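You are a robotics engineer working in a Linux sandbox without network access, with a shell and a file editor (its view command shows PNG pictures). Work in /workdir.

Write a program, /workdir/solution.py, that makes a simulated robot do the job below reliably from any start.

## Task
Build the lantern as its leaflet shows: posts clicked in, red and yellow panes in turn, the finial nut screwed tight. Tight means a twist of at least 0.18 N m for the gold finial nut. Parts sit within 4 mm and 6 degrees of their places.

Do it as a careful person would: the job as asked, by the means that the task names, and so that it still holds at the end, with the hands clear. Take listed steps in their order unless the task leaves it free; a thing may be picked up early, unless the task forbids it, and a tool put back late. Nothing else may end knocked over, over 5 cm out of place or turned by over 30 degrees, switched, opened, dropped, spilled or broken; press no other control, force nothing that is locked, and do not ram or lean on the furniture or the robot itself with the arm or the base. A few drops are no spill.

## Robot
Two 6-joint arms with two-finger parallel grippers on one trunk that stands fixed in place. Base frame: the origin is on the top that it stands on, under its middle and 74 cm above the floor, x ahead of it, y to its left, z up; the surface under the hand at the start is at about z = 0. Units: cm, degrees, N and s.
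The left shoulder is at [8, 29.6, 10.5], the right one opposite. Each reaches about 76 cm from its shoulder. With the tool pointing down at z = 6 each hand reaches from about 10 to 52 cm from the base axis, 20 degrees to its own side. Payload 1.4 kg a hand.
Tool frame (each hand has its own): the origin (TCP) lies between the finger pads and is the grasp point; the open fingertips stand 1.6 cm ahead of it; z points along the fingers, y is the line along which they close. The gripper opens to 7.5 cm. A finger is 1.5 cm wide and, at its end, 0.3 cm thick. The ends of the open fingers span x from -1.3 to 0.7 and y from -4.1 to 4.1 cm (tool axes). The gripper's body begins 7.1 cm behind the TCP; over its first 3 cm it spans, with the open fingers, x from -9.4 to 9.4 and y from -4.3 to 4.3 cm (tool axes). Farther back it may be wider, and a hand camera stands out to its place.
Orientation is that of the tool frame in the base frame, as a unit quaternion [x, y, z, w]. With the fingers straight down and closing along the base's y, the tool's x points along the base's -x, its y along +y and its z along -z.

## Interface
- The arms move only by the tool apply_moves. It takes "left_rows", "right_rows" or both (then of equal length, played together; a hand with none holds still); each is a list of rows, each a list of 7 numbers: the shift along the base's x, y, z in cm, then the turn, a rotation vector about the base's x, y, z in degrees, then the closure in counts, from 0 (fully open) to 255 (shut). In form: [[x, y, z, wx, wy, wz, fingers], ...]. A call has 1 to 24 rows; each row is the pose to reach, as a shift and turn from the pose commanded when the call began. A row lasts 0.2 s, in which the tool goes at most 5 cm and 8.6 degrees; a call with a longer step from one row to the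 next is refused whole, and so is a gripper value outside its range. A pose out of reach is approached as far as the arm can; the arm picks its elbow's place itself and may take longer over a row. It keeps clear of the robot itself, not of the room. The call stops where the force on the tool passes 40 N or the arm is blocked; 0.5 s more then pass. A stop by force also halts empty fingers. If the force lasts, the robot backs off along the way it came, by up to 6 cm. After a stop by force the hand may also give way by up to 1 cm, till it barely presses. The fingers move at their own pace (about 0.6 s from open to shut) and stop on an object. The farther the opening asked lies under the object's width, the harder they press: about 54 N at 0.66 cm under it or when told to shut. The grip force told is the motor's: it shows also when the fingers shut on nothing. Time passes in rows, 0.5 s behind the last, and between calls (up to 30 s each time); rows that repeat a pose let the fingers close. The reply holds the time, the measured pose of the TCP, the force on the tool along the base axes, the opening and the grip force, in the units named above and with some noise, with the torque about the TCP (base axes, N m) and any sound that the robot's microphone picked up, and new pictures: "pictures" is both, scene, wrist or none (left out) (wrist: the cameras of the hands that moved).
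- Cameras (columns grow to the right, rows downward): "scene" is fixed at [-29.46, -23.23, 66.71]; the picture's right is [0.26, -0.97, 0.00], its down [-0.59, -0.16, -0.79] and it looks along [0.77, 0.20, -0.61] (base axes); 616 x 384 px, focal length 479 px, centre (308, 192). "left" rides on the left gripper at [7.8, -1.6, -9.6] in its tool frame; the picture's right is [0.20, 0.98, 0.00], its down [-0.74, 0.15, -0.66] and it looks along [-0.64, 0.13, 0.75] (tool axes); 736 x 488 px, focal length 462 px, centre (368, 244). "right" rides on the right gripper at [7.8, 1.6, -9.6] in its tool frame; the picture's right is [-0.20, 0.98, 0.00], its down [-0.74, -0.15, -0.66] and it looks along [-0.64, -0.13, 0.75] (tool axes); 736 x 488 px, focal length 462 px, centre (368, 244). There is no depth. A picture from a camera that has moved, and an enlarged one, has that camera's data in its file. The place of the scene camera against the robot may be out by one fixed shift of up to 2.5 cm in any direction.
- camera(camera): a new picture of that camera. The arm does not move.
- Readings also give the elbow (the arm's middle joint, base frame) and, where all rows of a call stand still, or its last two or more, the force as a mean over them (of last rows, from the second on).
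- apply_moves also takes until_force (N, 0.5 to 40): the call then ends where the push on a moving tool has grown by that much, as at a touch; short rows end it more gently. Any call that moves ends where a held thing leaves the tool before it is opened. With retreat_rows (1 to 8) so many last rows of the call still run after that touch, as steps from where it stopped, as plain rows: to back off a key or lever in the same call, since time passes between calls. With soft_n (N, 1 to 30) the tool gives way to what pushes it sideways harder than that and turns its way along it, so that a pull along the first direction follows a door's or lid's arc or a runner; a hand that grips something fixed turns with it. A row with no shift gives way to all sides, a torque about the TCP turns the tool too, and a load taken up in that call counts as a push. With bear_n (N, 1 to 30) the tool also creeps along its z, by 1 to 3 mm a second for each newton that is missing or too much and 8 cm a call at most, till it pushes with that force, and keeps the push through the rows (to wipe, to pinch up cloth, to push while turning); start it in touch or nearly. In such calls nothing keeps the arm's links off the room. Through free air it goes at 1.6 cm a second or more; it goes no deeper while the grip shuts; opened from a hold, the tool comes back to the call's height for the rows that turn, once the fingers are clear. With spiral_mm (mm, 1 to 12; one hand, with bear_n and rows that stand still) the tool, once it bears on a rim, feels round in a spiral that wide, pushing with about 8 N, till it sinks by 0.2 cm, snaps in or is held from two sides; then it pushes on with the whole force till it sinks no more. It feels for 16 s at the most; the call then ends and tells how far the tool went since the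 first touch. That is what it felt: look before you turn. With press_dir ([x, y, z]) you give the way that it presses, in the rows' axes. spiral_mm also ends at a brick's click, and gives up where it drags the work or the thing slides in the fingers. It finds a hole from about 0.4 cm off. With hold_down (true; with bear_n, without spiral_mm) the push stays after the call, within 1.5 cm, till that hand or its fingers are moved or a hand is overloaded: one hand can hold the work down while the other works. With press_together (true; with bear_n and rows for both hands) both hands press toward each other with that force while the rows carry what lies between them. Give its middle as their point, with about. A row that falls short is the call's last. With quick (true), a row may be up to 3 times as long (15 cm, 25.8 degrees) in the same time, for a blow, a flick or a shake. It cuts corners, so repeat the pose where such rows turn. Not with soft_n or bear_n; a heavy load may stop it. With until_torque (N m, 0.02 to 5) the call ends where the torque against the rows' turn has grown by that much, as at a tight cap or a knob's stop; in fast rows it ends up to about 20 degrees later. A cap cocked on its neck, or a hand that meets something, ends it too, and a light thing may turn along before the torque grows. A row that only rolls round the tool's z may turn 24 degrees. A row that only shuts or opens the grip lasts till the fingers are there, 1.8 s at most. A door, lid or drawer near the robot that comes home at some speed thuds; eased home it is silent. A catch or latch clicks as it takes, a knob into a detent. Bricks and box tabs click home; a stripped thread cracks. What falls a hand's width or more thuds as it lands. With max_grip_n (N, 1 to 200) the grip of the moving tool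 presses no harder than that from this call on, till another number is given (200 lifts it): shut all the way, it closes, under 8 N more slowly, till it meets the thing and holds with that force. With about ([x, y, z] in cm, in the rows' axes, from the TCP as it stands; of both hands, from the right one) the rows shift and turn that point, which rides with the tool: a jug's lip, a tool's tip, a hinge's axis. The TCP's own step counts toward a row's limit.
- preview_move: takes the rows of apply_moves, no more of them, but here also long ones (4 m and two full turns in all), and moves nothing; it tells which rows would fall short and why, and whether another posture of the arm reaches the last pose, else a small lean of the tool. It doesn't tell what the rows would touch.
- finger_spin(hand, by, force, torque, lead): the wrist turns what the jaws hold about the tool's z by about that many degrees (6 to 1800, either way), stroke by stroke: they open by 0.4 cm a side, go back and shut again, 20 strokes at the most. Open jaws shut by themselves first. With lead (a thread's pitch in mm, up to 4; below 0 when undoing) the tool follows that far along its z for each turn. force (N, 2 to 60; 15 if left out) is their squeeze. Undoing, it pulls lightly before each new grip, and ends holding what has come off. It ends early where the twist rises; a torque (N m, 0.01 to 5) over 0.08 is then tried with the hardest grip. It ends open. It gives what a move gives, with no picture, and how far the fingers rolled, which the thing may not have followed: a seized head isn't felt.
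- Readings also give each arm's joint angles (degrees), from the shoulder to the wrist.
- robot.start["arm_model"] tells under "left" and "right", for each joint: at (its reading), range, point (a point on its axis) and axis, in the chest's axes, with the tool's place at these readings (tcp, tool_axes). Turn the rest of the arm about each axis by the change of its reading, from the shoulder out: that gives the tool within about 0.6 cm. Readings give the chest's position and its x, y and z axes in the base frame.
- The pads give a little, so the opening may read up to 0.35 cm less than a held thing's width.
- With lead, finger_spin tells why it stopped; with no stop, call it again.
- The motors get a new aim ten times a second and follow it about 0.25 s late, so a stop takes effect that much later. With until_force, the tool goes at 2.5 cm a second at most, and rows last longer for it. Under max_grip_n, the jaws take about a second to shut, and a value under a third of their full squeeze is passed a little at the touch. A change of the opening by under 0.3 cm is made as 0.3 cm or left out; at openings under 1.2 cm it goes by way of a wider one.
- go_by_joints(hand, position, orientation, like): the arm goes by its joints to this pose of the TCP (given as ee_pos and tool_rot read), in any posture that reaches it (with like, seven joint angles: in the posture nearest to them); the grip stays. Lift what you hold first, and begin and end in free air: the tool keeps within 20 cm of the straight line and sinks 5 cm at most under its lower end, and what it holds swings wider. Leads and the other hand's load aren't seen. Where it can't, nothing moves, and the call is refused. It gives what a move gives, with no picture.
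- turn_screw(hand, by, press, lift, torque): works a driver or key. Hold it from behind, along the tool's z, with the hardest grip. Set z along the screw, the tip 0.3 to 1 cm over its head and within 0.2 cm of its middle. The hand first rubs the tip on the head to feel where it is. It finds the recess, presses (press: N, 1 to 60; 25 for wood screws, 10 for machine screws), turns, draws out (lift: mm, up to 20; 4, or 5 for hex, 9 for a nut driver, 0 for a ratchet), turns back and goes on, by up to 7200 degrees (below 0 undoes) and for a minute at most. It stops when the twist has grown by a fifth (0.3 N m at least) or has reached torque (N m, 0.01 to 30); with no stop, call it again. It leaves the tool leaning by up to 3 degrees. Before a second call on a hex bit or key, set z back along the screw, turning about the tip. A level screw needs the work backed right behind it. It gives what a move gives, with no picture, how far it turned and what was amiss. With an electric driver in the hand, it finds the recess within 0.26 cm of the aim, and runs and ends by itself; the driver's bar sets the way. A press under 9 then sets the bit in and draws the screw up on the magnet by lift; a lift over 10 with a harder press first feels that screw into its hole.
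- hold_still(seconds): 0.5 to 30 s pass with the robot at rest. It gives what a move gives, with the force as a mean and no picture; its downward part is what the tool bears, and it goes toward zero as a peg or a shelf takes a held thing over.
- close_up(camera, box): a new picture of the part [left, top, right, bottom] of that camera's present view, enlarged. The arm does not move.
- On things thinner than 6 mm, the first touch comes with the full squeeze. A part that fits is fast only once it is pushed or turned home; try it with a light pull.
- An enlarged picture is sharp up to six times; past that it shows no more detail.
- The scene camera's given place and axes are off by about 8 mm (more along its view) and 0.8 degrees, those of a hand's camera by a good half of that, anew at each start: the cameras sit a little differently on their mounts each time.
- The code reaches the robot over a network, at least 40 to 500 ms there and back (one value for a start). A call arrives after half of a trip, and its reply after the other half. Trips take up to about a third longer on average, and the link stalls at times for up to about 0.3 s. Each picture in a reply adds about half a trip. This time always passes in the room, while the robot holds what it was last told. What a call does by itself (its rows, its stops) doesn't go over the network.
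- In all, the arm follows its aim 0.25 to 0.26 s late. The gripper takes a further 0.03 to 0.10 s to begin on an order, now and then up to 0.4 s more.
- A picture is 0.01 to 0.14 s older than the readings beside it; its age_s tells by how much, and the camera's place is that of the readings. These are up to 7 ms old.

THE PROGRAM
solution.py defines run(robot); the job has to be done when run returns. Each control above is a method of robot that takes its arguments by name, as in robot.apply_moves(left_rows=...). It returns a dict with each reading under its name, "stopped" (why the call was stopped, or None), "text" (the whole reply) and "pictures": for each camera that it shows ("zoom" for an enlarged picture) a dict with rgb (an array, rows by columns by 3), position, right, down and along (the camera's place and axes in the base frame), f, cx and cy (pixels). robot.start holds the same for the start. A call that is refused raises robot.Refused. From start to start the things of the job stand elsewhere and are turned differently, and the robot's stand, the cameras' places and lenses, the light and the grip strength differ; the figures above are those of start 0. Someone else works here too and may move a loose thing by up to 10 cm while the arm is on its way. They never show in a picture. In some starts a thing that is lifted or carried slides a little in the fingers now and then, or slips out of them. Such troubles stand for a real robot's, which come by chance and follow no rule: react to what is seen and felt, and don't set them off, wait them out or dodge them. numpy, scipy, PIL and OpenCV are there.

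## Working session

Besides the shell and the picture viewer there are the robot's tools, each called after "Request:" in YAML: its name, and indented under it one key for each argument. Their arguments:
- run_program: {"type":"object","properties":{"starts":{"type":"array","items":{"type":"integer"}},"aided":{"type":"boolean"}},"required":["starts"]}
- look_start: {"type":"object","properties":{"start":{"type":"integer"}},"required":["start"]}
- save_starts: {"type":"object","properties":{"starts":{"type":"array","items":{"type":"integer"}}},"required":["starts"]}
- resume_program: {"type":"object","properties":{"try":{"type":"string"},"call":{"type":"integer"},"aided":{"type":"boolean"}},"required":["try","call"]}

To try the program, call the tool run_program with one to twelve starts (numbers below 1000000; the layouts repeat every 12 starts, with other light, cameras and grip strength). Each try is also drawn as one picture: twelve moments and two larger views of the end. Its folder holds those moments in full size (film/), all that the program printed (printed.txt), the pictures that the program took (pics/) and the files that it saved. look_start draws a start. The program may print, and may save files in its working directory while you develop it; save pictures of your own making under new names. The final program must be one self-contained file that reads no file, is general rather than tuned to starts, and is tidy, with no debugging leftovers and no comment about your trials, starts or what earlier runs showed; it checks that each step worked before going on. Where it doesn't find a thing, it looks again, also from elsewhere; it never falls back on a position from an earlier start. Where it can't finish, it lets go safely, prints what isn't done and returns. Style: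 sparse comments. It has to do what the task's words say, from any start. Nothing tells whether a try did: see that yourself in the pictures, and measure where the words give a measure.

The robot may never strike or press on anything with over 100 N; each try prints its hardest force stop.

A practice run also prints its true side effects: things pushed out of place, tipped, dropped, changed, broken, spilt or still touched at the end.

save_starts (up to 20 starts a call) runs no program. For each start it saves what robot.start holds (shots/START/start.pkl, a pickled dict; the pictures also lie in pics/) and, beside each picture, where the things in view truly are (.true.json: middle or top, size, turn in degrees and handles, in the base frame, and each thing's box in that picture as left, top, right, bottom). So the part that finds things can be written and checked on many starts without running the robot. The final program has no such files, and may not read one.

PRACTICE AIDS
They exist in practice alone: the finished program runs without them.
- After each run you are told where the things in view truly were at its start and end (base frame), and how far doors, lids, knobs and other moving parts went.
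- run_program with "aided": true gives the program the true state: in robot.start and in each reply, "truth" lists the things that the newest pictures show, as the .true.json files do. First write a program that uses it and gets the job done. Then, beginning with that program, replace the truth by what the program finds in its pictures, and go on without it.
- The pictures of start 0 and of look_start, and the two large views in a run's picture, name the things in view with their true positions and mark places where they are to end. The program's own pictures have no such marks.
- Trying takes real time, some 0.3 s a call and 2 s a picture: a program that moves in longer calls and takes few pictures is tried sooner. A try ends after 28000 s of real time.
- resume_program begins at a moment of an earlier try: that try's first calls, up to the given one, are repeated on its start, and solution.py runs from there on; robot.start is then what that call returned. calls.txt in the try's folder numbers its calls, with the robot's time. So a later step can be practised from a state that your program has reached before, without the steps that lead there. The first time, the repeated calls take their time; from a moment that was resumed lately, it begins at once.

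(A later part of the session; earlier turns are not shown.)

```bash
cd /workdir && cat src/a_kin.py src/b_shapes.py src/c_vision.py
```

```text
from collections import namedtuple

import numpy as np
import cv2
from scipy.optimize import least_squares
from scipy.sparse.csgraph import dijkstra
from scipy.spatial import ConvexHull
from scipy.spatial.transform import Rotation

HANDS = ("left", "right")
UP = np.array([0., 0., 1.])
DOWN = np.diag([-1., 1., -1.])
rad, deg, norm = np.radians, np.degrees, np.linalg.norm


class Trouble(Exception):
    """A step did not work."""


# ---------------------------------------------------------------- geometry

def turn(axis, a):
    a = np.asarray(a, float)
    R = np.zeros(a.shape + (3, 3))
    i, j = (axis + 1) % 3, (axis + 2) % 3
    R[..., axis, axis] = 1
    R[..., i, i] = R[..., j, j] = np.cos(a)
    R[..., j, i] = np.sin(a)
    R[..., i, j] = -np.sin(a)
    return R


def rx(d):
    return turn(0, rad(d))


def ry(d):
    return turn(1, rad(d))


def rz(d):
    return turn(2, rad(d))


def pose(p=(0, 0, 0), R=np.eye(3)):
    p = np.asarray(p, float)
    T = np.zeros(np.broadcast_shapes(p.shape[:-1], R.shape[:-2]) + (4, 4))
    T[..., :3, :3], T[..., :3, 3], T[..., 3, 3] = R, p, 1
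    return T


def inv(T):
    Rt = np.swapaxes(T[..., :3, :3], -1, -2)
    return pose(-(Rt @ T[..., :3, 3:])[..., 0], Rt)


def apply(T, P):
    return np.asarray(P, float) @ np.swapaxes(T[..., :3, :3], -1, -2) + (T[..., None, :3, 3] if T.ndim > 2 else T[:3, 3])


def expm(w):
    return Rotation.from_rotvec(w).as_matrix()


def logm(R):
    return Rotation.from_matrix(R).as_rotvec()


def unit(v):
    v = np.asarray(v, float)
    return v / np.maximum(norm(v, axis=-1, keepdims=True), 1e-9)


def shifted(T, d):
    return pose(T[..., :3, 3] + np.asarray(d, float), T[..., :3, :3])


def swing(a, b):
    """The smallest rotation that takes direction a to direction b."""
    c = np.cross(a, b)
    return expm(unit(c) * np.arctan2(norm(c), np.dot(a, b)))


def angle(a, b):
    return deg(np.arctan2(norm(np.cross(a, b)), np.dot(a, b)))


def heading(v):
    return deg(np.arctan2(v[..., 1], v[..., 0]))


def apart(A, B):
    return norm(A[:3, 3] - B[:3, 3]), deg(norm(logm(A[:3, :3].T @ B[:3, :3])))


def line(A, B, n):
    s = np.arange(1, n + 1)[:, None] / n
    return pose(A[:3, 3] + s * (B[:3, 3] - A[:3, 3]), expm(s * logm(B[:3, :3] @ A[:3, :3].T)) @ A[:3, :3])


def pointing(head, lean):
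    """Tool axes with level jaws, the fingers leaning from straight down toward the heading."""
    return rz(head) @ ry(-np.asarray(lean, float)) @ DOWN


# -------------------------------------------------------------- kinematics

SHOULDER, UPPER, FORE, BEND, WRIST = 2.0, 26.41, 25.22, rad(13.74), 7.41
WRIST_IN_TOOL = np.array([-4.406, 0, -16.62])
LEVEL = np.array([[0., 0, 1], [0, 1, 0], [-1, 0, 0]])
LOW = rad([-145, -88, 2, -88, -88, -118])
HIGH = rad([145, 118, 175, 88, 88, 118])


def forward(root, q):
    """Tool pose, and the places of shoulder, elbow, pitch joint and wrist."""
    q = np.moveaxis(q, -1, 0)
    fore = q[1] + q[2] - np.pi / 2
    pitch = fore + q[3]
    one = np.ones_like(pitch)
    r = np.cumsum([SHOULDER * one, UPPER * np.sin(q[1]), FORE * np.cos(fore - BEND), WRIST * np.cos(pitch)], 0)
    z = np.cumsum([0 * one, UPPER * np.cos(q[1]), -FORE * np.sin(fore - BEND), -WRIST * np.sin(pitch)], 0)
    joints = np.stack([r * np.cos(q[0]), r * np.sin(q[0]), z], -1) + root
    R = turn(2, q[0]) @ turn(1, pitch) @ turn(2, q[4]) @ turn(0, q[5]) @ LEVEL
    return pose(joints[3] - R @ WRIST_IN_TOOL, R), joints


def inverse(root, T, zero=0):
    """Joint angles, and the room left to the nearest limit in degrees (below 0: out of reach)."""
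    R = T[..., :3, :3]
    W = T[..., :3, 3] + R @ WRIST_IN_TOOL - root
    yaw = np.arctan2(W[..., 1], W[..., 0])
    M = turn(2, -yaw) @ R @ LEVEL.T
    pitch = np.arctan2(-M[..., 2, 0], M[..., 0, 0])
    pitch = np.where(pitch < -np.pi / 2, pitch + 2 * np.pi, pitch)
    reach = np.hypot(W[..., 0], W[..., 1])
    r, z = reach - SHOULDER - WRIST * np.cos(pitch), W[..., 2] + WRIST * np.sin(pitch)
    d = np.hypot(r, z)
    knee = np.arccos(np.clip((d * d - UPPER ** 2 - FORE ** 2) / (2 * UPPER * FORE), -1, 1))
    lift = np.arctan2(r, z) - np.arctan2(FORE * np.sin(knee), UPPER + FORE * np.cos(knee))
    elbow = knee + BEND
    q = np.stack([yaw, lift, elbow, pitch - lift - elbow + np.pi / 2, np.arcsin(np.clip(M[..., 1, 0], -1, 1)),
                  np.arctan2(-M[..., 1, 2], M[..., 1, 1])], -1) - zero
    room = deg(np.minimum(q - LOW, HIGH - q).min(-1))
    return q, np.minimum(room, np.minimum(5 * (UPPER + FORE - 0.3 - d), 3 * (reach - 6)))


# ------------------------------------------------------------------ shapes

# Brightness, redness and yellowness of each material against the table's (see tone).
TONES = {
    "table": (0, 0, 0), "wood": (-0.4, 0.28, -0.11), "post": (-0.66, 0.37, -0.05), "hole": (-1.05, 0.42, -0.11), "white": (0.17, -0.12, -0.15),
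    "red": (-0.33, 0.9, -0.1), "yellow": (-0.24, 0.14, 0.67), "gold": (-0.27, 0.16, 0.6), "cream": (0.2, -0.09, -0.05),
    "tan": (0.03, -0.04, -0.005), "grey": (0.03, -0.075, -0.09), "hand": (-0.57, -0.08, -0.13), "unknown": (0, 0, 0)}
MATERIAL = {name: i for i, name in enumerate(TONES)}
TONE = np.array(list(TONES.values()))
DECK, CIRCLE, APOTHEM, ROD_TOP = 2.6, 7.23, 6.26, 14.3


class Piece:
    """A convex piece of a thing. Marks lie on a surface; quiet pieces only hide others."""

    def __init__(self, points, material, mark=False, quiet=False):
        self.points = P = np.asarray(points, float)
        self.material, self.mark, self.quiet = MATERIAL[material], mark, quiet or material == "unknown"
        hull = ConvexHull(P)
        self.planes = np.unique(np.round(hull.equations, 4), axis=0)
        face = np.repeat(np.arange(len(hull.simplices)), 3)
        other = hull.neighbors.ravel()
        n1, n2 = hull.equations[face, :3], hull.equations[other, :3]
        keep = (face < other) & ((n1 * n2).sum(1) < 0.99995)
        self.ends = hull.simplices[:, [[1, 2], [0, 2], [0, 1]]].reshape(-1, 2)[keep]
        self.n1, self.n2 = n1[keep], n2[keep]
        self.centre = (P.min(0) + P.max(0)) / 2
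        self.radius = norm(P - self.centre, axis=1).max()


def lathe(profile, n=24, at=(0, 0)):
    a = np.arange(n) * 2 * np.pi / n
    return np.array([(at[0] + r * np.cos(t), at[1] + r * np.sin(t), z) for z, r in profile for t in a])


def block(x, y, z0, z1, at=(0, 0)):
    return np.array([(at[0] + i * x / 2, at[1] + j * y / 2, z) for i in (-1, 1) for j in (-1, 1) for z in (z0, z1)])


def rounded(x, y, r, z0, z1):
    corner = lathe([(z0, r), (z1, r)], 8)
    return np.concatenate([corner + (i * (x / 2 - r), j * (y / 2 - r), 0) for i in (-1, 1) for j in (-1, 1)])


SHAPE = {
    "base": [Piece(lathe([(0.1, 9.4), (0.76, 9.4), (0.82, 9.34)], 6), "wood"),
             Piece(lathe([(0.3, 8.95), (DECK - 0.06, 8.95), (DECK, 8.89)], 6), "wood"),
             Piece(lathe([(DECK, 0.38), (ROD_TOP - 0.15, 0.38), (ROD_TOP, 0.26)], 16), "gold")]
    + [Piece(lathe([(DECK - 0.02, 0.56), (DECK - 0.01, 0.56)], 16, (CIRCLE, 0)) @ rz(a).T, "hole", mark=True)
       for a in range(0, 360, 60)]
    + [Piece(block(0.51, 5.28, DECK - 0.02, DECK - 0.01, (APOTHEM, 0)) @ rz(a).T, "hole", mark=True)
       for a in range(30, 360, 60)],
    "roof": [Piece(lathe([(0, 9.41), (1.1, 9.41)], 6), "wood"),
             Piece(lathe([(1.1, 9.41), (1.4, 3)], 6), "red"),
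             Piece(lathe([(1.3, 5.5), (2.7, 1.9)], 6), "red", quiet=True),
             Piece(lathe([(2.1, 1.9), (3.58, 1.9)]), "red", quiet=True),
             Piece(lathe([(3.58, 1.9), (3.6, 1.9)]), "gold"),
             Piece(lathe([(3.6, 0.5), (3.61, 0.5)], 16), "hole", mark=True)],
    "post": [Piece(lathe(profile, 16), "post") for profile in (
        [(0, 0.3), (0.15, 0.44), (1.2, 0.44)], [(1.2, 0.675), (2.4, 0.675), (2.6, 0.565)],
        [(2.6, 0.565), (2.8, 0.675), (3.05, 0.675), (3.3, 0.605)], [(3.3, 0.605), (6.9, 0.605)],
        [(6.9, 0.605), (7.15, 0.675), (7.4, 0.675), (7.6, 0.565)], [(7.6, 0.565), (7.8, 0.675), (8.9, 0.675), (9, 0.575)])],
    "red": [Piece(block(5.06, 0.39, 0, 9.1), "red")],
    "yellow": [Piece(block(5.06, 0.39, 0, 9.1), "yellow")],
    "ring": [Piece(lathe([(0, 2.1), (1.4, 2.1)]), "grey"), Piece(lathe([(1.4, 2), (4.38, 2)]), "tan"),
             Piece(lathe([(4.38, 2), (4.4, 2)]), "cream"), Piece(lathe([(4.4, 0.5), (4.41, 0.5)], 16), "gold", mark=True)],
    "nut": [Piece(lathe([(0, 1.37), (1.44, 1.37)]), "gold"),
            Piece(lathe([(1.44, 0.58), (1.86, 0.97), (2.42, 1.19), (3, 1.07), (3.7, 0.32)]), "gold")],
    "post rack": [Piece(rounded(12, 19, 0.4, 0.17, 2), "white")],
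    "pane rack": [Piece(rounded(16, 19, 0.4, 0.17, 2), "white")],
    "finger": [Piece([(0.75, -0.08, 1.39), (0.75, 0.17, 1.39), (-0.51, -0.09, 1.38), (-0.51, 0.25, 1.38),
                      (0.79, 0.05, -1.31), (0.79, 0.63, -1.31), (-1.7, 0.4, -1.31)], "hand"),
               Piece([(-0.51, -0.09, 1.38), (0.79, 0.05, -1.31), (0.79, 0.63, -1.31), (-4.39, 0.12, -2.87), (-4.8, 1, -2.87),
                      (0.79, 2.2, -5.09), (0.23, 2.52, -6.77), (0.2, 0.4, -6.77), (-6.2, 0.5, -6.77), (-6.2, 1.8, -6.77)], "hand")],
    "palm": [Piece(points, "unknown") for points in (
        block(10.4, 9, -9.4, -6.7, (-4.3, 0)), block(11, 13, -7.4, -6.4, (-4.4, 0)), block(4, 4, -6.7, -4.9, (-7.8, 0)),
        lathe([(-24, 3.6), (-9, 3.2)], 8, (-4.4, 0)), block(7, 1.2, -12.6, -11.3, (2, 0)))],
    "lens": [Piece(block(3.6, 3.6, -3.4, 0), "unknown")]}


# ------------------------------------------------------------------ vision

def spread(cm, degrees):
    """Information matrix of a pose with these standard deviations."""
    return np.diag(1 / np.r_[np.ones(3) * cm, rad(np.ones(3) * degrees)] ** 2)


class Node:
    """A frame with an estimated pose T in its parent, and perhaps a shape."""

    def __init__(self, kind, T, parent=None):
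        self.kind, self.T, self.parent = kind, np.array(T, float), parent
        self.pieces = SHAPE.get(kind, [])

    def world(self):
        return self.T if self.parent is None else self.parent.world() @ self.T

    def chain(self):
        return [self] + (self.parent.chain() if self.parent else [])

    def attach(self, parent):
        T = self.world()
        self.parent, self.T = parent, T if parent is None else inv(parent.world()) @ T

    @property
    def place(self):
        return self.world()[:3, 3]

    @property
    def axis(self):
        return self.world()[:3, 2]


def tone(rgb):
    """Brightness, redness and yellowness on a log scale, where a colour cast is only an offset."""
    v = np.log(np.asarray(rgb, np.float32) + 12)
    return np.stack([0.6 * v.mean(-1), v[..., 0] - v[..., 1], 0.7 * (v[..., 1] - v[..., 2])], -1)


def camera_pose(picture):
    axes = np.array([picture["right"], picture["down"], picture["along"]], float).T
    return pose(picture["position"], Rotation.from_matrix(axes).as_matrix())


class View:
    """A picture and the node of the camera that took it."""

    def __init__(self, picture, camera):
        self.camera, self.f = camera, picture["f"]
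        self.centre = np.array([picture["cx"], picture["cy"]]) - 0.5
        self.rgb = cv2.GaussianBlur(np.asarray(picture["rgb"], np.float32), (0, 0), 0.7)
        self.size = np.array(self.rgb.shape[1::-1])
        self.tone, self.open = tone(self.rgb), np.ones(self.rgb.shape[:2], np.float32)

    def project(self, X):
        C = apply(inv(self.camera.world()), X)
        return self.centre + self.f * C[..., :2] / np.maximum(C[..., 2:], 0.1), C

    def rays(self, uv):
        d = np.concatenate([(uv - self.centre) / self.f, np.ones(np.shape(uv)[:-1] + (1,))], -1)
        return unit(d @ self.camera.world()[:3, :3].T)

    def inside(self, uv, margin=3):
        return ((uv > margin) & (uv < self.size - 1 - margin)).all(-1)

    def shows(self, uv, C):
        return self.inside(uv) & (C[..., 2] > 3) & (sample(self.open, uv) > 0.5)


def sample(image, uv):
    uv = np.asarray(uv, np.float32)
    if not uv.size:
        return np.zeros(uv.shape[:-1] + image.shape[2:], np.float32)
    flat = np.clip(uv.reshape(len(uv), -1, 2), -9, 9999)
    return cv2.remap(image, flat, None, cv2.INTER_LINEAR, borderMode=cv2.BORDER_REPLICATE).reshape(uv.shape[:-1] + image.shape[2:])


def cast(eye, rays, things):
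    """For each ray the distance, material and index of the first thing it meets."""
    far = np.where(rays[:, 2] < -0.01, -eye[2] / np.minimum(rays[:, 2], -0.01) + 1.5, 1e3)
    material, who = np.full(len(rays), MATERIAL["table"]), np.full(len(rays), -1)
    for k, thing in enumerate(things):
        T = thing.world()
        o, d = (eye - T[:3, 3]) @ T[:3, :3], rays @ T[:3, :3]
        for piece in thing.pieces:
            to = piece.centre - o
            along = d @ to
            near = np.flatnonzero((to @ to - along ** 2 < piece.radius ** 2) & (along > -piece.radius))
            if not len(near):
                continue
            slope = d[near] @ piece.planes[:, :3].T
            t = -(piece.planes[:, :3] @ o + piece.planes[:, 3]) / np.where(np.abs(slope) < 1e-9, 1e-9, slope)
            enter, leave = np.where(slope < 0, t, -1e9).max(1), np.where(slope >= 0, t, 1e9).min(1)
            met = (enter < leave) & (enter > 0.5)
            enter = enter - 0.5 * piece.mark
            met &= enter < far[near]
            i = near[met]
            far[i], material[i], who[i] = enter[met], piece.material, k
    return far, material, who


class Outline:
    """Points along the visible outlines of some things in a view, with the contrast expected at each."""

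    def __init__(self, view, targets, things, gap=5.0):
        self.view, self.targets = view, targets
        eye = view.camera.place
        rows = []
        for k, thing in enumerate(targets):
            T = thing.world()
            o = (eye - T[:3, 3]) @ T[:3, :3]
            for piece in thing.pieces:
                if piece.quiet:
                    continue
                A, B = piece.points[piece.ends[:, 0]], piece.points[piece.ends[:, 1]]
                rim = np.flatnonzero(((o - A) * piece.n1).sum(1) * ((o - A) * piece.n2).sum(1) < 0)
                A, B = A[rim], B[rim]
                sight = (A + B) / 2 - o
                out = np.cross(B - A, sight)
                length = norm(out, axis=1) / (sight ** 2).sum(1) * view.f
                out = unit(out) * np.sign((out * (piece.n1 + piece.n2)[rim]).sum(1))[:, None]
                count = np.where(length < 1.5, 0, np.clip(np.round(length / gap), 1, 150)).astype(int)
                e = np.repeat(np.arange(len(rim)), count)
                s = (np.arange(len(e)) - np.repeat(np.cumsum(count) - count, count) + 0.5) / count[e]
                rows.append(np.c_[A[e] + s[:, None] * (B - A)[e], out[e] @ T[:3, :3].T, np.full(len(e), k),
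                                  np.full(len(e), piece.material), np.minimum(length[e] / count[e] / gap, 1)])
        rows = np.concatenate(rows)
        self.local, self.who = rows[:, :3], rows[:, 6].astype(int)
        uv, C = view.project(self.points())
        n = unit((rows[:, 3:6] @ view.camera.world()[:3, :3])[:, :2])
        ok = np.flatnonzero(view.shows(uv, C))
        depth, own = norm(C[ok], axis=1), rows[ok, 7].astype(int)
        step = max(1.5, view.f / 600)
        far, material, _ = cast(eye, view.rays(np.concatenate([uv[ok] + s * step * n[ok] for s in (-0.7, 1, 2.5)])), things)
        far, material = far.reshape(3, -1), material.reshape(3, -1)
        contrast = TONE[own] - TONE[material[1]]
        seen = (material[0] == own) & (far[0] > depth - 6) & (far[1] > depth - 0.6) & (material[2] == material[1])
        seen &= (material[1] != MATERIAL["unknown"]) & (norm(contrast, axis=1) > 0.08)
        ok = ok[seen]
        self.local, self.who, self.normal, self.weight = self.local[ok], self.who[ok], n[ok], rows[ok, 8]
        self.contrast = contrast[seen]
        self.uv, self.depth = uv[ok], C[ok, 2]

    def points(self):
        T = np.array([t.world() for t in self.targets])[self.who]
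        return np.einsum("nij,nj->ni", T[:, :3, :3], self.local) + T[:, :3, 3]

    def strength(self, step):
        """How well a step in tone, from outside to inside, matches the expected one: 0 to 1."""
        size = norm(self.contrast, axis=1)[:, None]
        along = np.einsum("nkc,nc->nk", step, self.contrast) / size
        return np.clip(along / (0.45 * size), 0, 1) * np.clip(along / (norm(step, axis=2) + 1e-6), 0, 1) ** 2, along

    def search(self, reach, keep=3):
        """Offsets along the normal of the best few edges near each point, and their strengths."""
        s = np.arange(-reach - 5, reach + 6)
        tangent = self.normal[:, ::-1] * (1, -1)
        at = self.uv[:, None] + s[:, None] * self.normal[:, None]
        rgb = sum(sample(self.view.rgb, at + t * tangent[:, None]) for t in (-1.2, 0, 1.2)) / 3
        shade = tone(rgb)
        value, along = self.strength(shade[:, :-4] - shade[:, 4:])
        peak = np.zeros_like(value)
        peak[:, 1:-1] = (along[:, 1:-1] >= along[:, :-2]) & (along[:, 1:-1] > along[:, 2:])
        value = (value + 0.02 * np.clip(along, 0, 2)) * peak * self.view.inside(at[:, 2:-2], 1)
        value[:, :3] = value[:, -3:] = 0
        best = np.argsort(-value, 1)[:, :keep]
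        value = np.take_along_axis(value, best, 1)
        row = np.arange(len(best))[:, None, None]
        window = rgb[row, np.clip(best[..., None] + 2 + np.arange(-3, 4), 0, len(s) - 1)]
        jump = window[:, :, :2].mean(2) - window[:, :, -2:].mean(2)
        rise = np.einsum("nkwc,nkc->nkw", window[:, :, :-1] - window[:, :, 1:], jump)
        rise = np.clip(rise - 0.3 * rise.max(2, keepdims=True), 0, None) + 1e-6
        return s[best + 2] + rise @ (np.arange(6) - 2.5) / rise.sum(2), np.where(value > 0.15, value, 0)

    def best_shift(self, reach, pick=None):
        """The shift of the picture, up to reach pixels, that fits the outline best."""
        k = max(1, int(reach / 14))
        small = cv2.GaussianBlur(self.view.tone, (0, 0), 0.9 * k)
        s = np.arange(-reach, reach + 1, 1.5 * k)
        shifts = np.stack(np.meshgrid(s, s), -1).reshape(-1, 2)
        at, n = self.uv[:, None] + shifts, 1.8 * k * self.normal[:, None]
        value = self.strength(sample(small, at - n) - sample(small, at + n))[0]
        score = self.weight @ np.where(self.view.inside(at), value, 0.25) / self.weight.sum()
        i = np.argmax(score - 0.06 * (shifts ** 2).sum(1) / reach ** 2)
        return shifts[i], score[i]


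def twist_of(T):
    return np.r_[T[:3, 3], logm(T[:3, :3])]


class Fit:
    """Moves the free nodes till the outlines of the targets lie on the edges in the pictures.

    looks: (view, targets) pairs. free: for each node its expected pose and the information on it.
    """

    def __init__(self, looks, free, things):
        self.looks, self.free, self.things = looks, free, things
        self.nodes = list(free)

    def outlines(self, gap):
        found = [Outline(view, targets, self.things, gap) for view, targets in self.looks if targets]
        return [o for o in found if len(o.uv)]

    def slopes(self, o, normal):
        """Pixel positions, and how their offsets along the normal change with each free node."""
        X = o.points()
        uv, C = o.view.project(X)
        g = np.c_[normal, -(normal * C[:, :2]).sum(1) / C[:, 2]] * (o.view.f / C[:, 2:]) @ o.view.camera.world()[:3, :3].T
        J = np.zeros((len(X), len(self.nodes), 6))
        cameras = o.view.camera.chain()
        for i, node in enumerate(self.nodes):
            sign = np.array([node in t.chain() for t in o.targets], float)[o.who] - (node in cameras)
            if sign.any():
                T = node.world()
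                J[:, i] = sign[:, None] * np.c_[g @ T[:3, :3], np.cross(X - T[:3, 3], g) @ T[:3, :3]]
        return uv, J.reshape(len(X), -1)

    def step(self, terms):
        n = 6 * len(self.nodes)
        H, b = np.zeros((n, n)), np.zeros(n)
        for i, node in enumerate(self.nodes):
            T0, info = self.free[node]
            s = slice(6 * i, 6 * i + 6)
            D = inv(T0) @ node.T
            A = np.eye(6)
            A[:3, :3] = D[:3, :3]
            A[3:, 3:] = expm(logm(D[:3, :3]) / 2)
            H[s, s], b[s] = A.T @ info @ A, -A.T @ info @ twist_of(D)
        for J, miss, w in terms:
            H += J.T @ (J * w[:, None])
            b += J.T @ (w * miss)
        self.cov = np.linalg.inv(H)
        for node, d in zip(self.nodes, (self.cov @ b).reshape(-1, 6)):
            node.T = node.T @ pose(d[:3], expm(d[3:]))

    def share(self, o):
        """Weights such that a long outline does not count as endless evidence."""
        total = np.bincount(o.who, o.weight, len(o.targets))
        most = np.array([120 if t.kind == "base" else 40 for t in o.targets])
        return o.weight * np.minimum(1, most / np.maximum(total, 1))[o.who]

    def rough(self, cm):
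        """Slides each view's outlines as a whole onto the picture."""
        jobs = [(o, o.uv + o.best_shift(np.clip(cm * o.view.f / np.median(o.depth), 8, 200))[0])
                for o in self.outlines(10.0)]
        for _ in range(3):
            terms = []
            for o, goal in jobs:
                for axis in np.eye(2):
                    uv, J = self.slopes(o, np.tile(axis, (len(goal), 1)))
                    terms.append((J, (goal - uv) @ axis, self.share(o) / (o.view.f / 15) ** 2))
            self.step(terms)
        return self

    def refine(self, cms=(0.8, 0.5, 0.25, 0.15)):
        for cm in cms:
            jobs = []
            for o in self.outlines(7.0 if cm > 0.3 else 5.0):
                scale = o.view.f / o.depth
                reach = int(np.clip(cm * np.median(scale), 4, 60))
                offset, value = o.search(reach)
                jobs.append((o, offset + (o.uv * o.normal).sum(1)[:, None], value, reach, np.hypot(0.5, 0.02 * scale)))
            for shrink in (0.6, 0.4, 0.3, 0.2):
                terms = []
                for o, goal, value, reach, noise in jobs:
                    uv, J = self.slopes(o, o.normal)
                    miss = goal - (uv * o.normal).sum(1)[:, None]
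                    width = np.maximum(shrink * reach, 1.5 * noise)[:, None]
                    like = value / (1 + (miss / width) ** 2) ** 2
                    k = np.argmax(like, 1)[:, None]
                    miss, like = np.take_along_axis(miss, k, 1)[:, 0], np.take_along_axis(like, k, 1)[:, 0]
                    terms.append((J, miss, self.share(o) * like * (1.5 / width[:, 0]) ** 2))
                self.step(terms)
        self.found = {}
        for o, goal, value, reach, noise in jobs:
            miss = goal - (o.view.project(o.points())[0] * o.normal).sum(1)[:, None]
            hit = ((np.abs(miss) < 2.5 * noise[:, None]) & (value > 0.25)).any(1)
            weight = o.weight * np.minimum(norm(o.contrast, axis=1) / 0.3, 1)
            for k, thing in enumerate(o.targets):
                self.found[o.view, thing] = np.array([weight[(o.who == k) & hit].sum(), weight[o.who == k].sum()])
        self.jobs = jobs
        return self

    def support(self, things=None, view=None):
        """The share of the outline that lies on edges, and the outline's length in points."""
        hit, total = sum((n for (v, t), n in self.found.items()
                          if (things is None or t in things) and view in (None, v)), np.zeros(2))
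        return hit / max(total, 1e-6), total

    def doubt(self, node):
        i = 6 * self.nodes.index(node)
        return self.cov[i:i + 6, i:i + 6]
```

```bash
cd /workdir && cat src/d_arm.py
```

```text
# ------------------------------------------------------------ keeping clear

# Upright bodies of each thing: half sizes in x and y, bottom, top, corner radius.
BULK = {
    "base": [(9.2, 9.2, 0, DECK, 9.2), (0.4, 0.4, 0, 14.3, 0.4)],
    "roof": [(9.2, 9.2, 0, 1.5, 9.2), (5.5, 5.5, 0, 2.1, 5.5), (3, 3, 0, 2.9, 3), (1.8, 1.8, 0, 3.7, 1.8)],
    "post": [(0.68, 0.68, 0, 9, 0.68)], "red": [(2.55, 0.2, 0, 9.1, 0)], "yellow": [(2.55, 0.2, 0, 9.1, 0)],
    "ring": [(2.07, 2.07, 0, 4.4, 2.07)], "nut": [(1.4, 1.4, 0, 3.7, 1.4)],
    "post rack": [(6, 9.5, 0, 2, 0)], "pane rack": [(8, 9.5, 0, 2, 0)],
    "trunk": [(5.3, 5.3, 0, 11, 5.3), (3, 3, 0, 150, 3)], "shoulder": [(5, 5, 0, 15, 5), (5.5, 10, 0, 1, 0)]}
PANE_BALLS = [(x, 0, z, 0.35) for x in np.linspace(-2.25, 2.25, 6) for z in np.linspace(0.35, 8.7, 8)]
CARGO = {kind: np.array(balls, float) for kind, balls in {
    "post": [(0, 0, z, 0.7) for z in np.linspace(0.7, 8.3, 9)], "red": PANE_BALLS, "yellow": PANE_BALLS,
    "ring": [(*p, 1) for p in lathe([(1, 1.2), (3.4, 1.2)], 6)], "nut": [(0, 0, 1, 1.5), (0, 0, 2.5, 1.2)],
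    "roof": [(*p, 0.8) for p in np.r_[lathe([(0.7, 8.4)], 30), lathe([(0.7, 5.5), (0.7, 2.5)], 12)]]}.items()}
FINGER_BALLS = np.array([
    (x, t / 2, z, max(t / 2, 0.25)) for z, back, front, t, n in [
        (1.35, -0.6, 0.3, 0.35, 3), (0.8, -1.1, 0.45, 0.45, 3), (0.2, -1.7, 0.45, 0.55, 4), (-0.5, -2.4, 0.35, 0.7, 4),
        (-1.3, -3.1, 0.2, 0.9, 4), (-2.2, -4, 0, 1.2, 4), (-3.2, -5, -0.2, 1.5, 4), (-4.3, -6.3, -0.4, 1.9, 4),
        (-5.6, -8.8, -0.6, 2.2, 5)] for x in np.linspace(back, front, n)])
HAND_BALLS = np.array([(x, y, -7.9, 1.7) for x in (-8, -5.6, -3.2, -0.8) for y in (-5, -2.6, 0, 2.6, 5)]
                      + [(-4.4, 0, z, 3.5) for z in (-11, -14, -17, -20)] + [(x, 0, -12, 1.5) for x in (1, 3.5, 6)])
LEVER = np.array([45, 42, 35, 22, 18, 12])


def gap_to(thing, P):
    """Distance of points from a thing's bodies."""
    X = np.abs(apply(inv(thing.world()), P.reshape(-1, 3)) + (0, 0, 100)) - (0, 0, 100)
    best = np.full(len(X), 99.)
    for hx, hy, z0, z1, r in BULK[thing.kind]:
        a, b = X[:, 0] - hx + r, X[:, 1] - hy + r
        side = np.hypot(np.maximum(a, 0), np.maximum(b, 0)) + np.minimum(np.maximum(a, b), 0) - r
        end = np.maximum(z0 - X[:, 2], X[:, 2] - z1)
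        best = np.minimum(best, np.hypot(np.maximum(side, 0), np.maximum(end, 0)) + np.minimum(np.maximum(side, end), 0))
    return best.reshape(P.shape[:-1])


def extent(things):
    """Corners of boxes round the things."""
    return np.concatenate([apply(t.world(), block(2 * hx, 2 * hy, z0, z1)) for t in things for hx, hy, z0, z1, _ in BULK[t.kind]])


def fence_round(points):
    return ConvexHull(np.asarray(points)[:, :2]).equations


class Room:
    """What is known to stand about, and the fences within which nothing else does."""

    def __init__(self, robot):
        self.arms = [Arm(robot, name, self) for name in HANDS]
        self.left, self.right = self.arms
        self.things, self.lost, self.seats = [], [], []
        self.fixed = [Node("trunk", np.eye(4))] + [Node("shoulder", pose(arm.root * (1, 1, 0))) for arm in self.arms]
        self.home = []
        for arm in self.arms:
            P, r = arm.balls(arm.q[None])
            self.home.append(np.concatenate([P[0] + r[:, None] * d for d in lathe([(0, 1)], 8)]))
        self.home = np.concatenate(self.home)
        self.kit, self.floor = np.zeros((0, 3)), 14.3
        self.widen([])

    def widen(self, things):
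        """Takes the ground under these things into the fences."""
        for thing in things:
            hx, hy, _, _, r = BULK[thing.kind][0]
            rim = lathe([(0, r + 2.5)], 12) if r else rounded(2 * hx + 5, 2 * hy + 5, 2.5, 0, 1)
            self.kit = np.r_[self.kit, apply(thing.world(), rim)]
        low = self.home[self.home[:, 2] < 20]
        self.low_fence = fence_round(np.r_[self.kit, low[low[:, 0] > 25], block(20, 52, 0, 1, (2, 0))])
        self.high_fence = fence_round(np.r_[self.kit, self.home, block(30, 78, 0, 1)])

    def of(self, *kinds):
        return [t for t in self.things if t.kind in kinds]

    def family(self, thing):
        return [t for t in self.things if thing in t.chain()]

    def lose(self, part):
        """Notes that a part is not where it was thought to be."""
        part.attach(None)
        self.things.remove(part)
        self.lost.append(part)
        for seat in self.seats:
            if seat.part is part:
                seat.part = None

    def other(self, arm):
        return self.right if arm is self.left else self.left

    def in_sight(self):
        return self.things + [n for arm in self.arms for n in (arm.hand, arm.camera, *arm.fingers)]


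# -------------------------------------------------------------------- arms

class Arm:
    """One arm. Its readings differ from the truth: `hand` is the best estimate of the true tool pose."""

    def __init__(self, robot, name, room):
        self.robot, self.name, self.room = robot, name, room
        self.root = np.add(robot.start["arm_model"][name]["point"][0], robot.start["chest position"])
        self.root[2] = robot.start["chest position"][2]
        self.hand = Node("palm", np.eye(4))
        self.fingers = [Node("finger", np.eye(4), self.hand) for _ in range(2)]
        self.zero, self.tool, self.error = np.zeros(6), np.eye(4), np.eye(4)
        self.held, self.closure, self.lens = None, 0, np.array([robot.start["pictures"][name][k] for k in ("cx", "cy", "f")])
        self.read(robot.start)
        self.command = self.reading.copy()
        self.mount = inv(self.reading) @ camera_pose(robot.start["pictures"][name])
        self.camera = Node("lens", self.mount, self.hand)
        self.random = np.random.default_rng(1)

    def read(self, reply):
        get = lambda key: np.array(reply[f"{self.name}_{key}"], float)
        self.reading = pose(get("ee_pos"), Rotation.from_quat(get("tool_rot")).as_matrix())
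        self.width, self.force, self.torque = float(get("width")), get("contact_force"), get("ft_torque")
        self.put(inverse(self.root, self.reading)[0])
        for finger, s in zip(self.fingers, (1, -1)):
            finger.T = pose((0, s * self.width / 2, 0), np.diag([1., s, 1]))

    def put(self, q):
        self.q, self.hand.T = q, self.true(q)[0]

    def true(self, q):
        T, joints = forward(self.root, q + self.zero)
        return T @ self.tool @ self.error, joints

    def trust(self):
        """Keeps what a fit found about the hand's pose."""
        self.error = self.error @ inv(self.true(self.q)[0]) @ self.hand.T

    def solve(self, T):
        return inverse(self.root, T @ inv(self.tool @ self.error), self.zero)

    def to_read(self, T):
        """What the readings will show when the tool is truly at T."""
        return forward(self.root, self.solve(T)[0])[0]

    def balls(self, q, width=None, cargo=True):
        """Balls that fill the arm and what it carries; the arm's own big ones come first."""
        T, joints = self.true(q)
        width = self.width if width is None else width
        F = FINGER_BALLS + (0, width / 2, 0, 0)
        local = [[(*self.mount[:3, 3] - 1.2 * self.mount[:3, 2], 2.6)], HAND_BALLS, F, F * (1, -1, 1, 1)]
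        if cargo and self.held:
            local.append(np.c_[apply(self.held.T, CARGO[self.held.kind][:, :3]), CARGO[self.held.kind][:, 3]])
        local = np.concatenate(local)
        shoulder, elbow, pitch, wrist = joints
        limbs = [a + s * (b - a) for a, b, ss in ((shoulder, elbow, (0.5, 0.75, 1)), (elbow, pitch, (0.2, 0.4, 0.6, 0.8, 1)),
                                                  (pitch, wrist, (0.5, 1))) for s in ss]
        P = np.concatenate([np.stack(limbs, -2), apply(T, local[:, :3])], -2)
        return P, np.r_[np.full(len(limbs), 4.), local[:, 3]]

    def clearance(self, q, width=None, cargo=True, skip=(), alone=False):
        """For each posture the room around the arm in cm, less a share that grows away from the fingertips."""
        P, r = self.balls(q, width, cargo)
        room, big = self.room, r > 1.45
        grown = r + 0.8 * big
        gap = P[..., 2] - room.floor
        for thing in room.things + room.fixed:
            if thing not in skip and self.hand not in thing.chain():
                E = extent([thing])
                near = (np.abs(P - (E.max(0) + E.min(0)) / 2) < np.ptp(E, axis=0) / 2 + grown[:, None] + 4).all(-1)
                gap[near] = np.minimum(gap[near], gap_to(thing, P[near]))
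        low, high = (-(P[..., :2] @ f[:, :2].T + f[:, 2]).max(-1) for f in (room.low_fence, room.high_fence))
        fence = np.minimum(high, np.maximum(low, P[..., 2] - 21)) + 2
        fence[:, :3] = 99
        gap = (np.minimum(gap, fence) - grown).min(-1)
        if not alone:
            other = room.other(self)
            Q, s = other.balls(other.q[None])
            mine, theirs = (np.flatnonzero((k > 1.75) | (np.arange(len(k)) % 4 == 0)) for k in (r, s))
            between = norm(P[:, mine, None] - Q[0, theirs], axis=-1) - r[mine, None] - s[theirs]
            gap = np.minimum(gap, between.min((1, 2)) - 2.5)
        return gap

    def route(self, goal):
        """Postures from here to the goal, clear of everything and high where they can be."""
        ends = np.array([self.q, goal])
        tight = np.minimum(self.clearance(ends) - 0.25, 1.5)

        def free(a, b):
            q = a + np.linspace(0, 1, int(norm((b - a) * LEVER) / 1.3) + 2)[:, None] * (b - a)
            need = np.minimum(1.5, (tight + 0.12 * norm((q[:, None] - ends) * LEVER, axis=2)).min(1))
            return all((self.clearance(q[k::3]) > need[k::3]).all() for k in range(min(3, len(q))))

        if norm((goal - self.q) * LEVER) < 12 and free(*ends):
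            return ends
        for scatter in (0.25, 0.45, 0.7):
            s = np.clip(self.random.uniform(-0.3, 1.3, (400, 1)), 0, 1)
            q = self.q + s * (goal - self.q) + self.random.normal(0, scatter, (400, 6)) * self.random.uniform(0.3, 1, (400, 1))
            q = q[((q > LOW + 0.1) & (q < HIGH - 0.1)).all(1) & (np.abs(q[:, 4]) < 1.3) & (q[:, 2] > 0.6)]
            q = np.r_[ends, q[self.clearance(q) > 2]]
            low = np.clip(16.5 - self.lowest(q), 0, 12) / 3
            cost = (norm((q[:, None] - q) * LEVER, axis=2) + 3) * (1 + np.maximum(low[:, None], low))
            checked = set()
            for _ in range(60):
                before = dijkstra(cost, indices=1, return_predecessors=True)[1]
                if before[0] < 0:
                    break
                path = [0]
                while path[-1] != 1:
                    path.append(before[path[-1]])
                for a, b in zip(path, path[1:]):
                    if (a, b) not in checked and not free(q[a], q[b]):
                        cost[a, b] = cost[b, a] = 0
                        break
                    checked.add((a, b))
                else:
                    return q[path]
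        raise Trouble(f"no clear way for the {self.name} arm")

    def play(self, poses, **options):
        """Runs the commanded poses as rows; tells whether all of them ran."""
        for i in range(0, len(poses), 24):
            part = poses[i:i + 24]
            rows = [[*(T[:3, 3] - self.command[:3, 3]).tolist(), *deg(logm(T[:3, :3] @ self.command[:3, :3].T)).tolist(),
                     self.closure] for T in part]
            self.reply = self.robot.apply_moves(**{self.name + "_rows": rows}, **options)
            for arm in self.room.arms:
                arm.read(self.reply)
            cut = bool(self.reply["stopped"]) or "out of reach" in self.reply["text"]
            cm, degrees = apart(self.reading, part[-1])
            lost = cut or cm > 2.5 or degrees > 8 or "now the measured" in self.reply["text"]
            self.command = self.reading.copy() if lost else part[-1].copy()
            if self.held and self.closure == 255 and self.width < 0.15:
                part, self.held = self.held, None
                self.room.lose(part)
                raise Trouble(f"the {part.kind} slipped out of the fingers")
            if cut:
                on_cut(self)  #D
                return False
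        return True

    def travel(self, T, midway=None, path=None):
        """Through free air to the true pose T. midway is called before the hand comes down among the things."""
        if apart(self.hand.T, T)[0] > 12:
            self.error = np.eye(4)
        goal, room = self.solve(T)
        if room < 0:
            raise Trouble(f"out of the {self.name} arm's reach")
        path, q = self.route(goal) if path is None else path, []
        path[0], path[-1] = inverse(self.root, self.command)[0], goal
        for a, b in zip(path, path[1:]):
            fine = forward(self.root, a + np.linspace(0, 1, 41)[:, None] * (b - a))[0]
            steps = np.array([apart(A, B) for A, B in zip(fine, fine[1:])]).max(0) * 40
            n = int(max(steps / (3.6, 7.5))) + 1
            q += list(a + np.arange(1, n + 1)[:, None] / n * (b - a))
        k = max(np.flatnonzero(self.lowest(np.array(q)) > 11.5), default=-1) + 1
        poses = forward(self.root, np.array(q))[0]
        for leg, then in ((poses[:k], midway), (poses[k:], None)) if midway and 0 < k < len(q) else ((poses, None),):
            if not self.play(leg):
                raise Trouble(f"the {self.name} arm was stopped on its way")
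            if then:
                then()

    def travel_to_one(self, poses, midway=None):
        """To the first of these poses that there is a way to."""
        for _ in range(4):
            if not len(poses):
                break
            try:
                path = self.route(self.solve(poses[0])[0])
            except Trouble:
                poses = poses[norm(poses[:, :3, 3] - poses[0, :3, 3], axis=1) > 8]
            else:
                return self.travel(poses[0], midway, path)
        raise Trouble(f"no place for the {self.name} hand to look from")

    def parking(self):
        return pose((27, 0.93 * self.root[1], 27), pointing(0, 32))

    def rise(self):
        """Straight up from the start pose, and into parking."""
        self.slide(pose(self.hand.place * (1, 1, 0) + (0, 0, 18.5), pointing(0, 16)))
        self.park()

    def park(self):
        if apart(self.hand.T, self.parking())[0] > 3:
            self.travel(self.parking())
        if not self.held and self.closure < 255:
            self.jaws(0)

    def slide(self, T, step=1.5, **options):
        """Straight to the true pose T."""
        goal = self.to_read(T)
        cm, degrees = apart(self.command, goal)
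        return self.play(line(self.command, goal, int(max(cm / step, degrees / 6)) + 1), **options)

    def nudge(self, d, step=1.5, **options):
        """Shifts the commanded pose."""
        return self.play(line(self.command, shifted(self.command, d), int(norm(d) / step) + 1), **options)

    def settle(self, T, within=0.08, tries=3):
        """To the true pose T, making up for the joints' give."""
        for _ in range(tries):
            goal = self.to_read(T)
            miss, twist = goal[:3, 3] - self.reading[:3, 3], logm(goal[:3, :3] @ self.reading[:3, :3].T)
            if norm(miss) < within and deg(norm(twist)) < 1:
                break
            aim = pose(self.command[:3, 3] + miss, expm(twist) @ self.command[:3, :3])
            self.play(line(self.command, aim, int(max(norm(miss), deg(norm(twist)) / 4)) + 1))

    def jaws(self, width, **options):
        self.closure = int(round(255 * np.clip(1 - width / 7.5, 0, 1)))
        self.play([self.command], **options)

    def look(self, around=None):
        """A picture from the hand's camera, enlarged round some points if they are given."""
        if around is not None:
            C = apply(inv(self.camera.world()), around)
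            uv = self.lens[:2] + self.lens[2] * C[:, :2] / np.maximum(C[:, 2:], 1)
            size = 2 * self.lens[:2]
            half = size / 2 * np.clip(((np.ptp(uv, axis=0) + 30) / size).max(), 0.2, 1)
            middle = np.clip((uv.min(0) + uv.max(0)) / 2, half, size - half)
            if half[0] < 0.4 * size[0]:
                box = np.r_[np.ceil(middle - half), np.floor(middle + half)].astype(int).tolist()
                return View(self.robot.close_up(camera=self.name, box=box)["pictures"]["zoom"], self.camera)
        return View(self.robot.camera(camera=self.name)["pictures"][self.name], self.camera)

    def sees(self, T, points):
        """For each pose of the hand, which points are in its picture and not behind its shut fingers."""
        C = apply(inv(T @ self.camera.T), points)
        u, v = np.moveaxis(self.lens[:2] + self.lens[2] * C[..., :2] / np.maximum(C[..., 2:], 1), -1, 0)
        return (C[..., 2] > 3) & (u > 30) & (u < 700) & (v > 30) & (v < np.minimum(150 + np.abs(u - 380), 450))

    def lowest(self, q):
        P, r = self.balls(q)
        return (P[..., 2] - r).min(1)

    def viewpoints(self, point, distances=(24, 34), pixel=(368, 120), sway=(90, 20), n=3000):
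        """Reachable, clear poses from which the point shows near this pixel."""
        rnd = self.random
        R = (pointing(heading(point - self.root) + rnd.uniform(-100, 100, n), rnd.uniform(-30, 60, n))
             @ turn(0, rnd.normal(0, 0.25, n)))
        uv = (np.array(pixel) + rnd.uniform(-1, 1, (n, 2)) * sway - self.lens[:2]) / self.lens[2]
        sight = apply(self.camera.T, unit(np.c_[uv, np.ones(n)]) * rnd.uniform(*distances, (n, 1)))
        T = pose(point - np.einsum("nij,nj->ni", R, sight), R)
        q, room = self.solve(T)
        ok = (room > 6) & (np.abs(q[:, 4]) < 1.2)
        T, q = T[ok], q[ok]
        ok = self.clearance(q) > 2 if len(q) else []
        return T[ok], q[ok]
```

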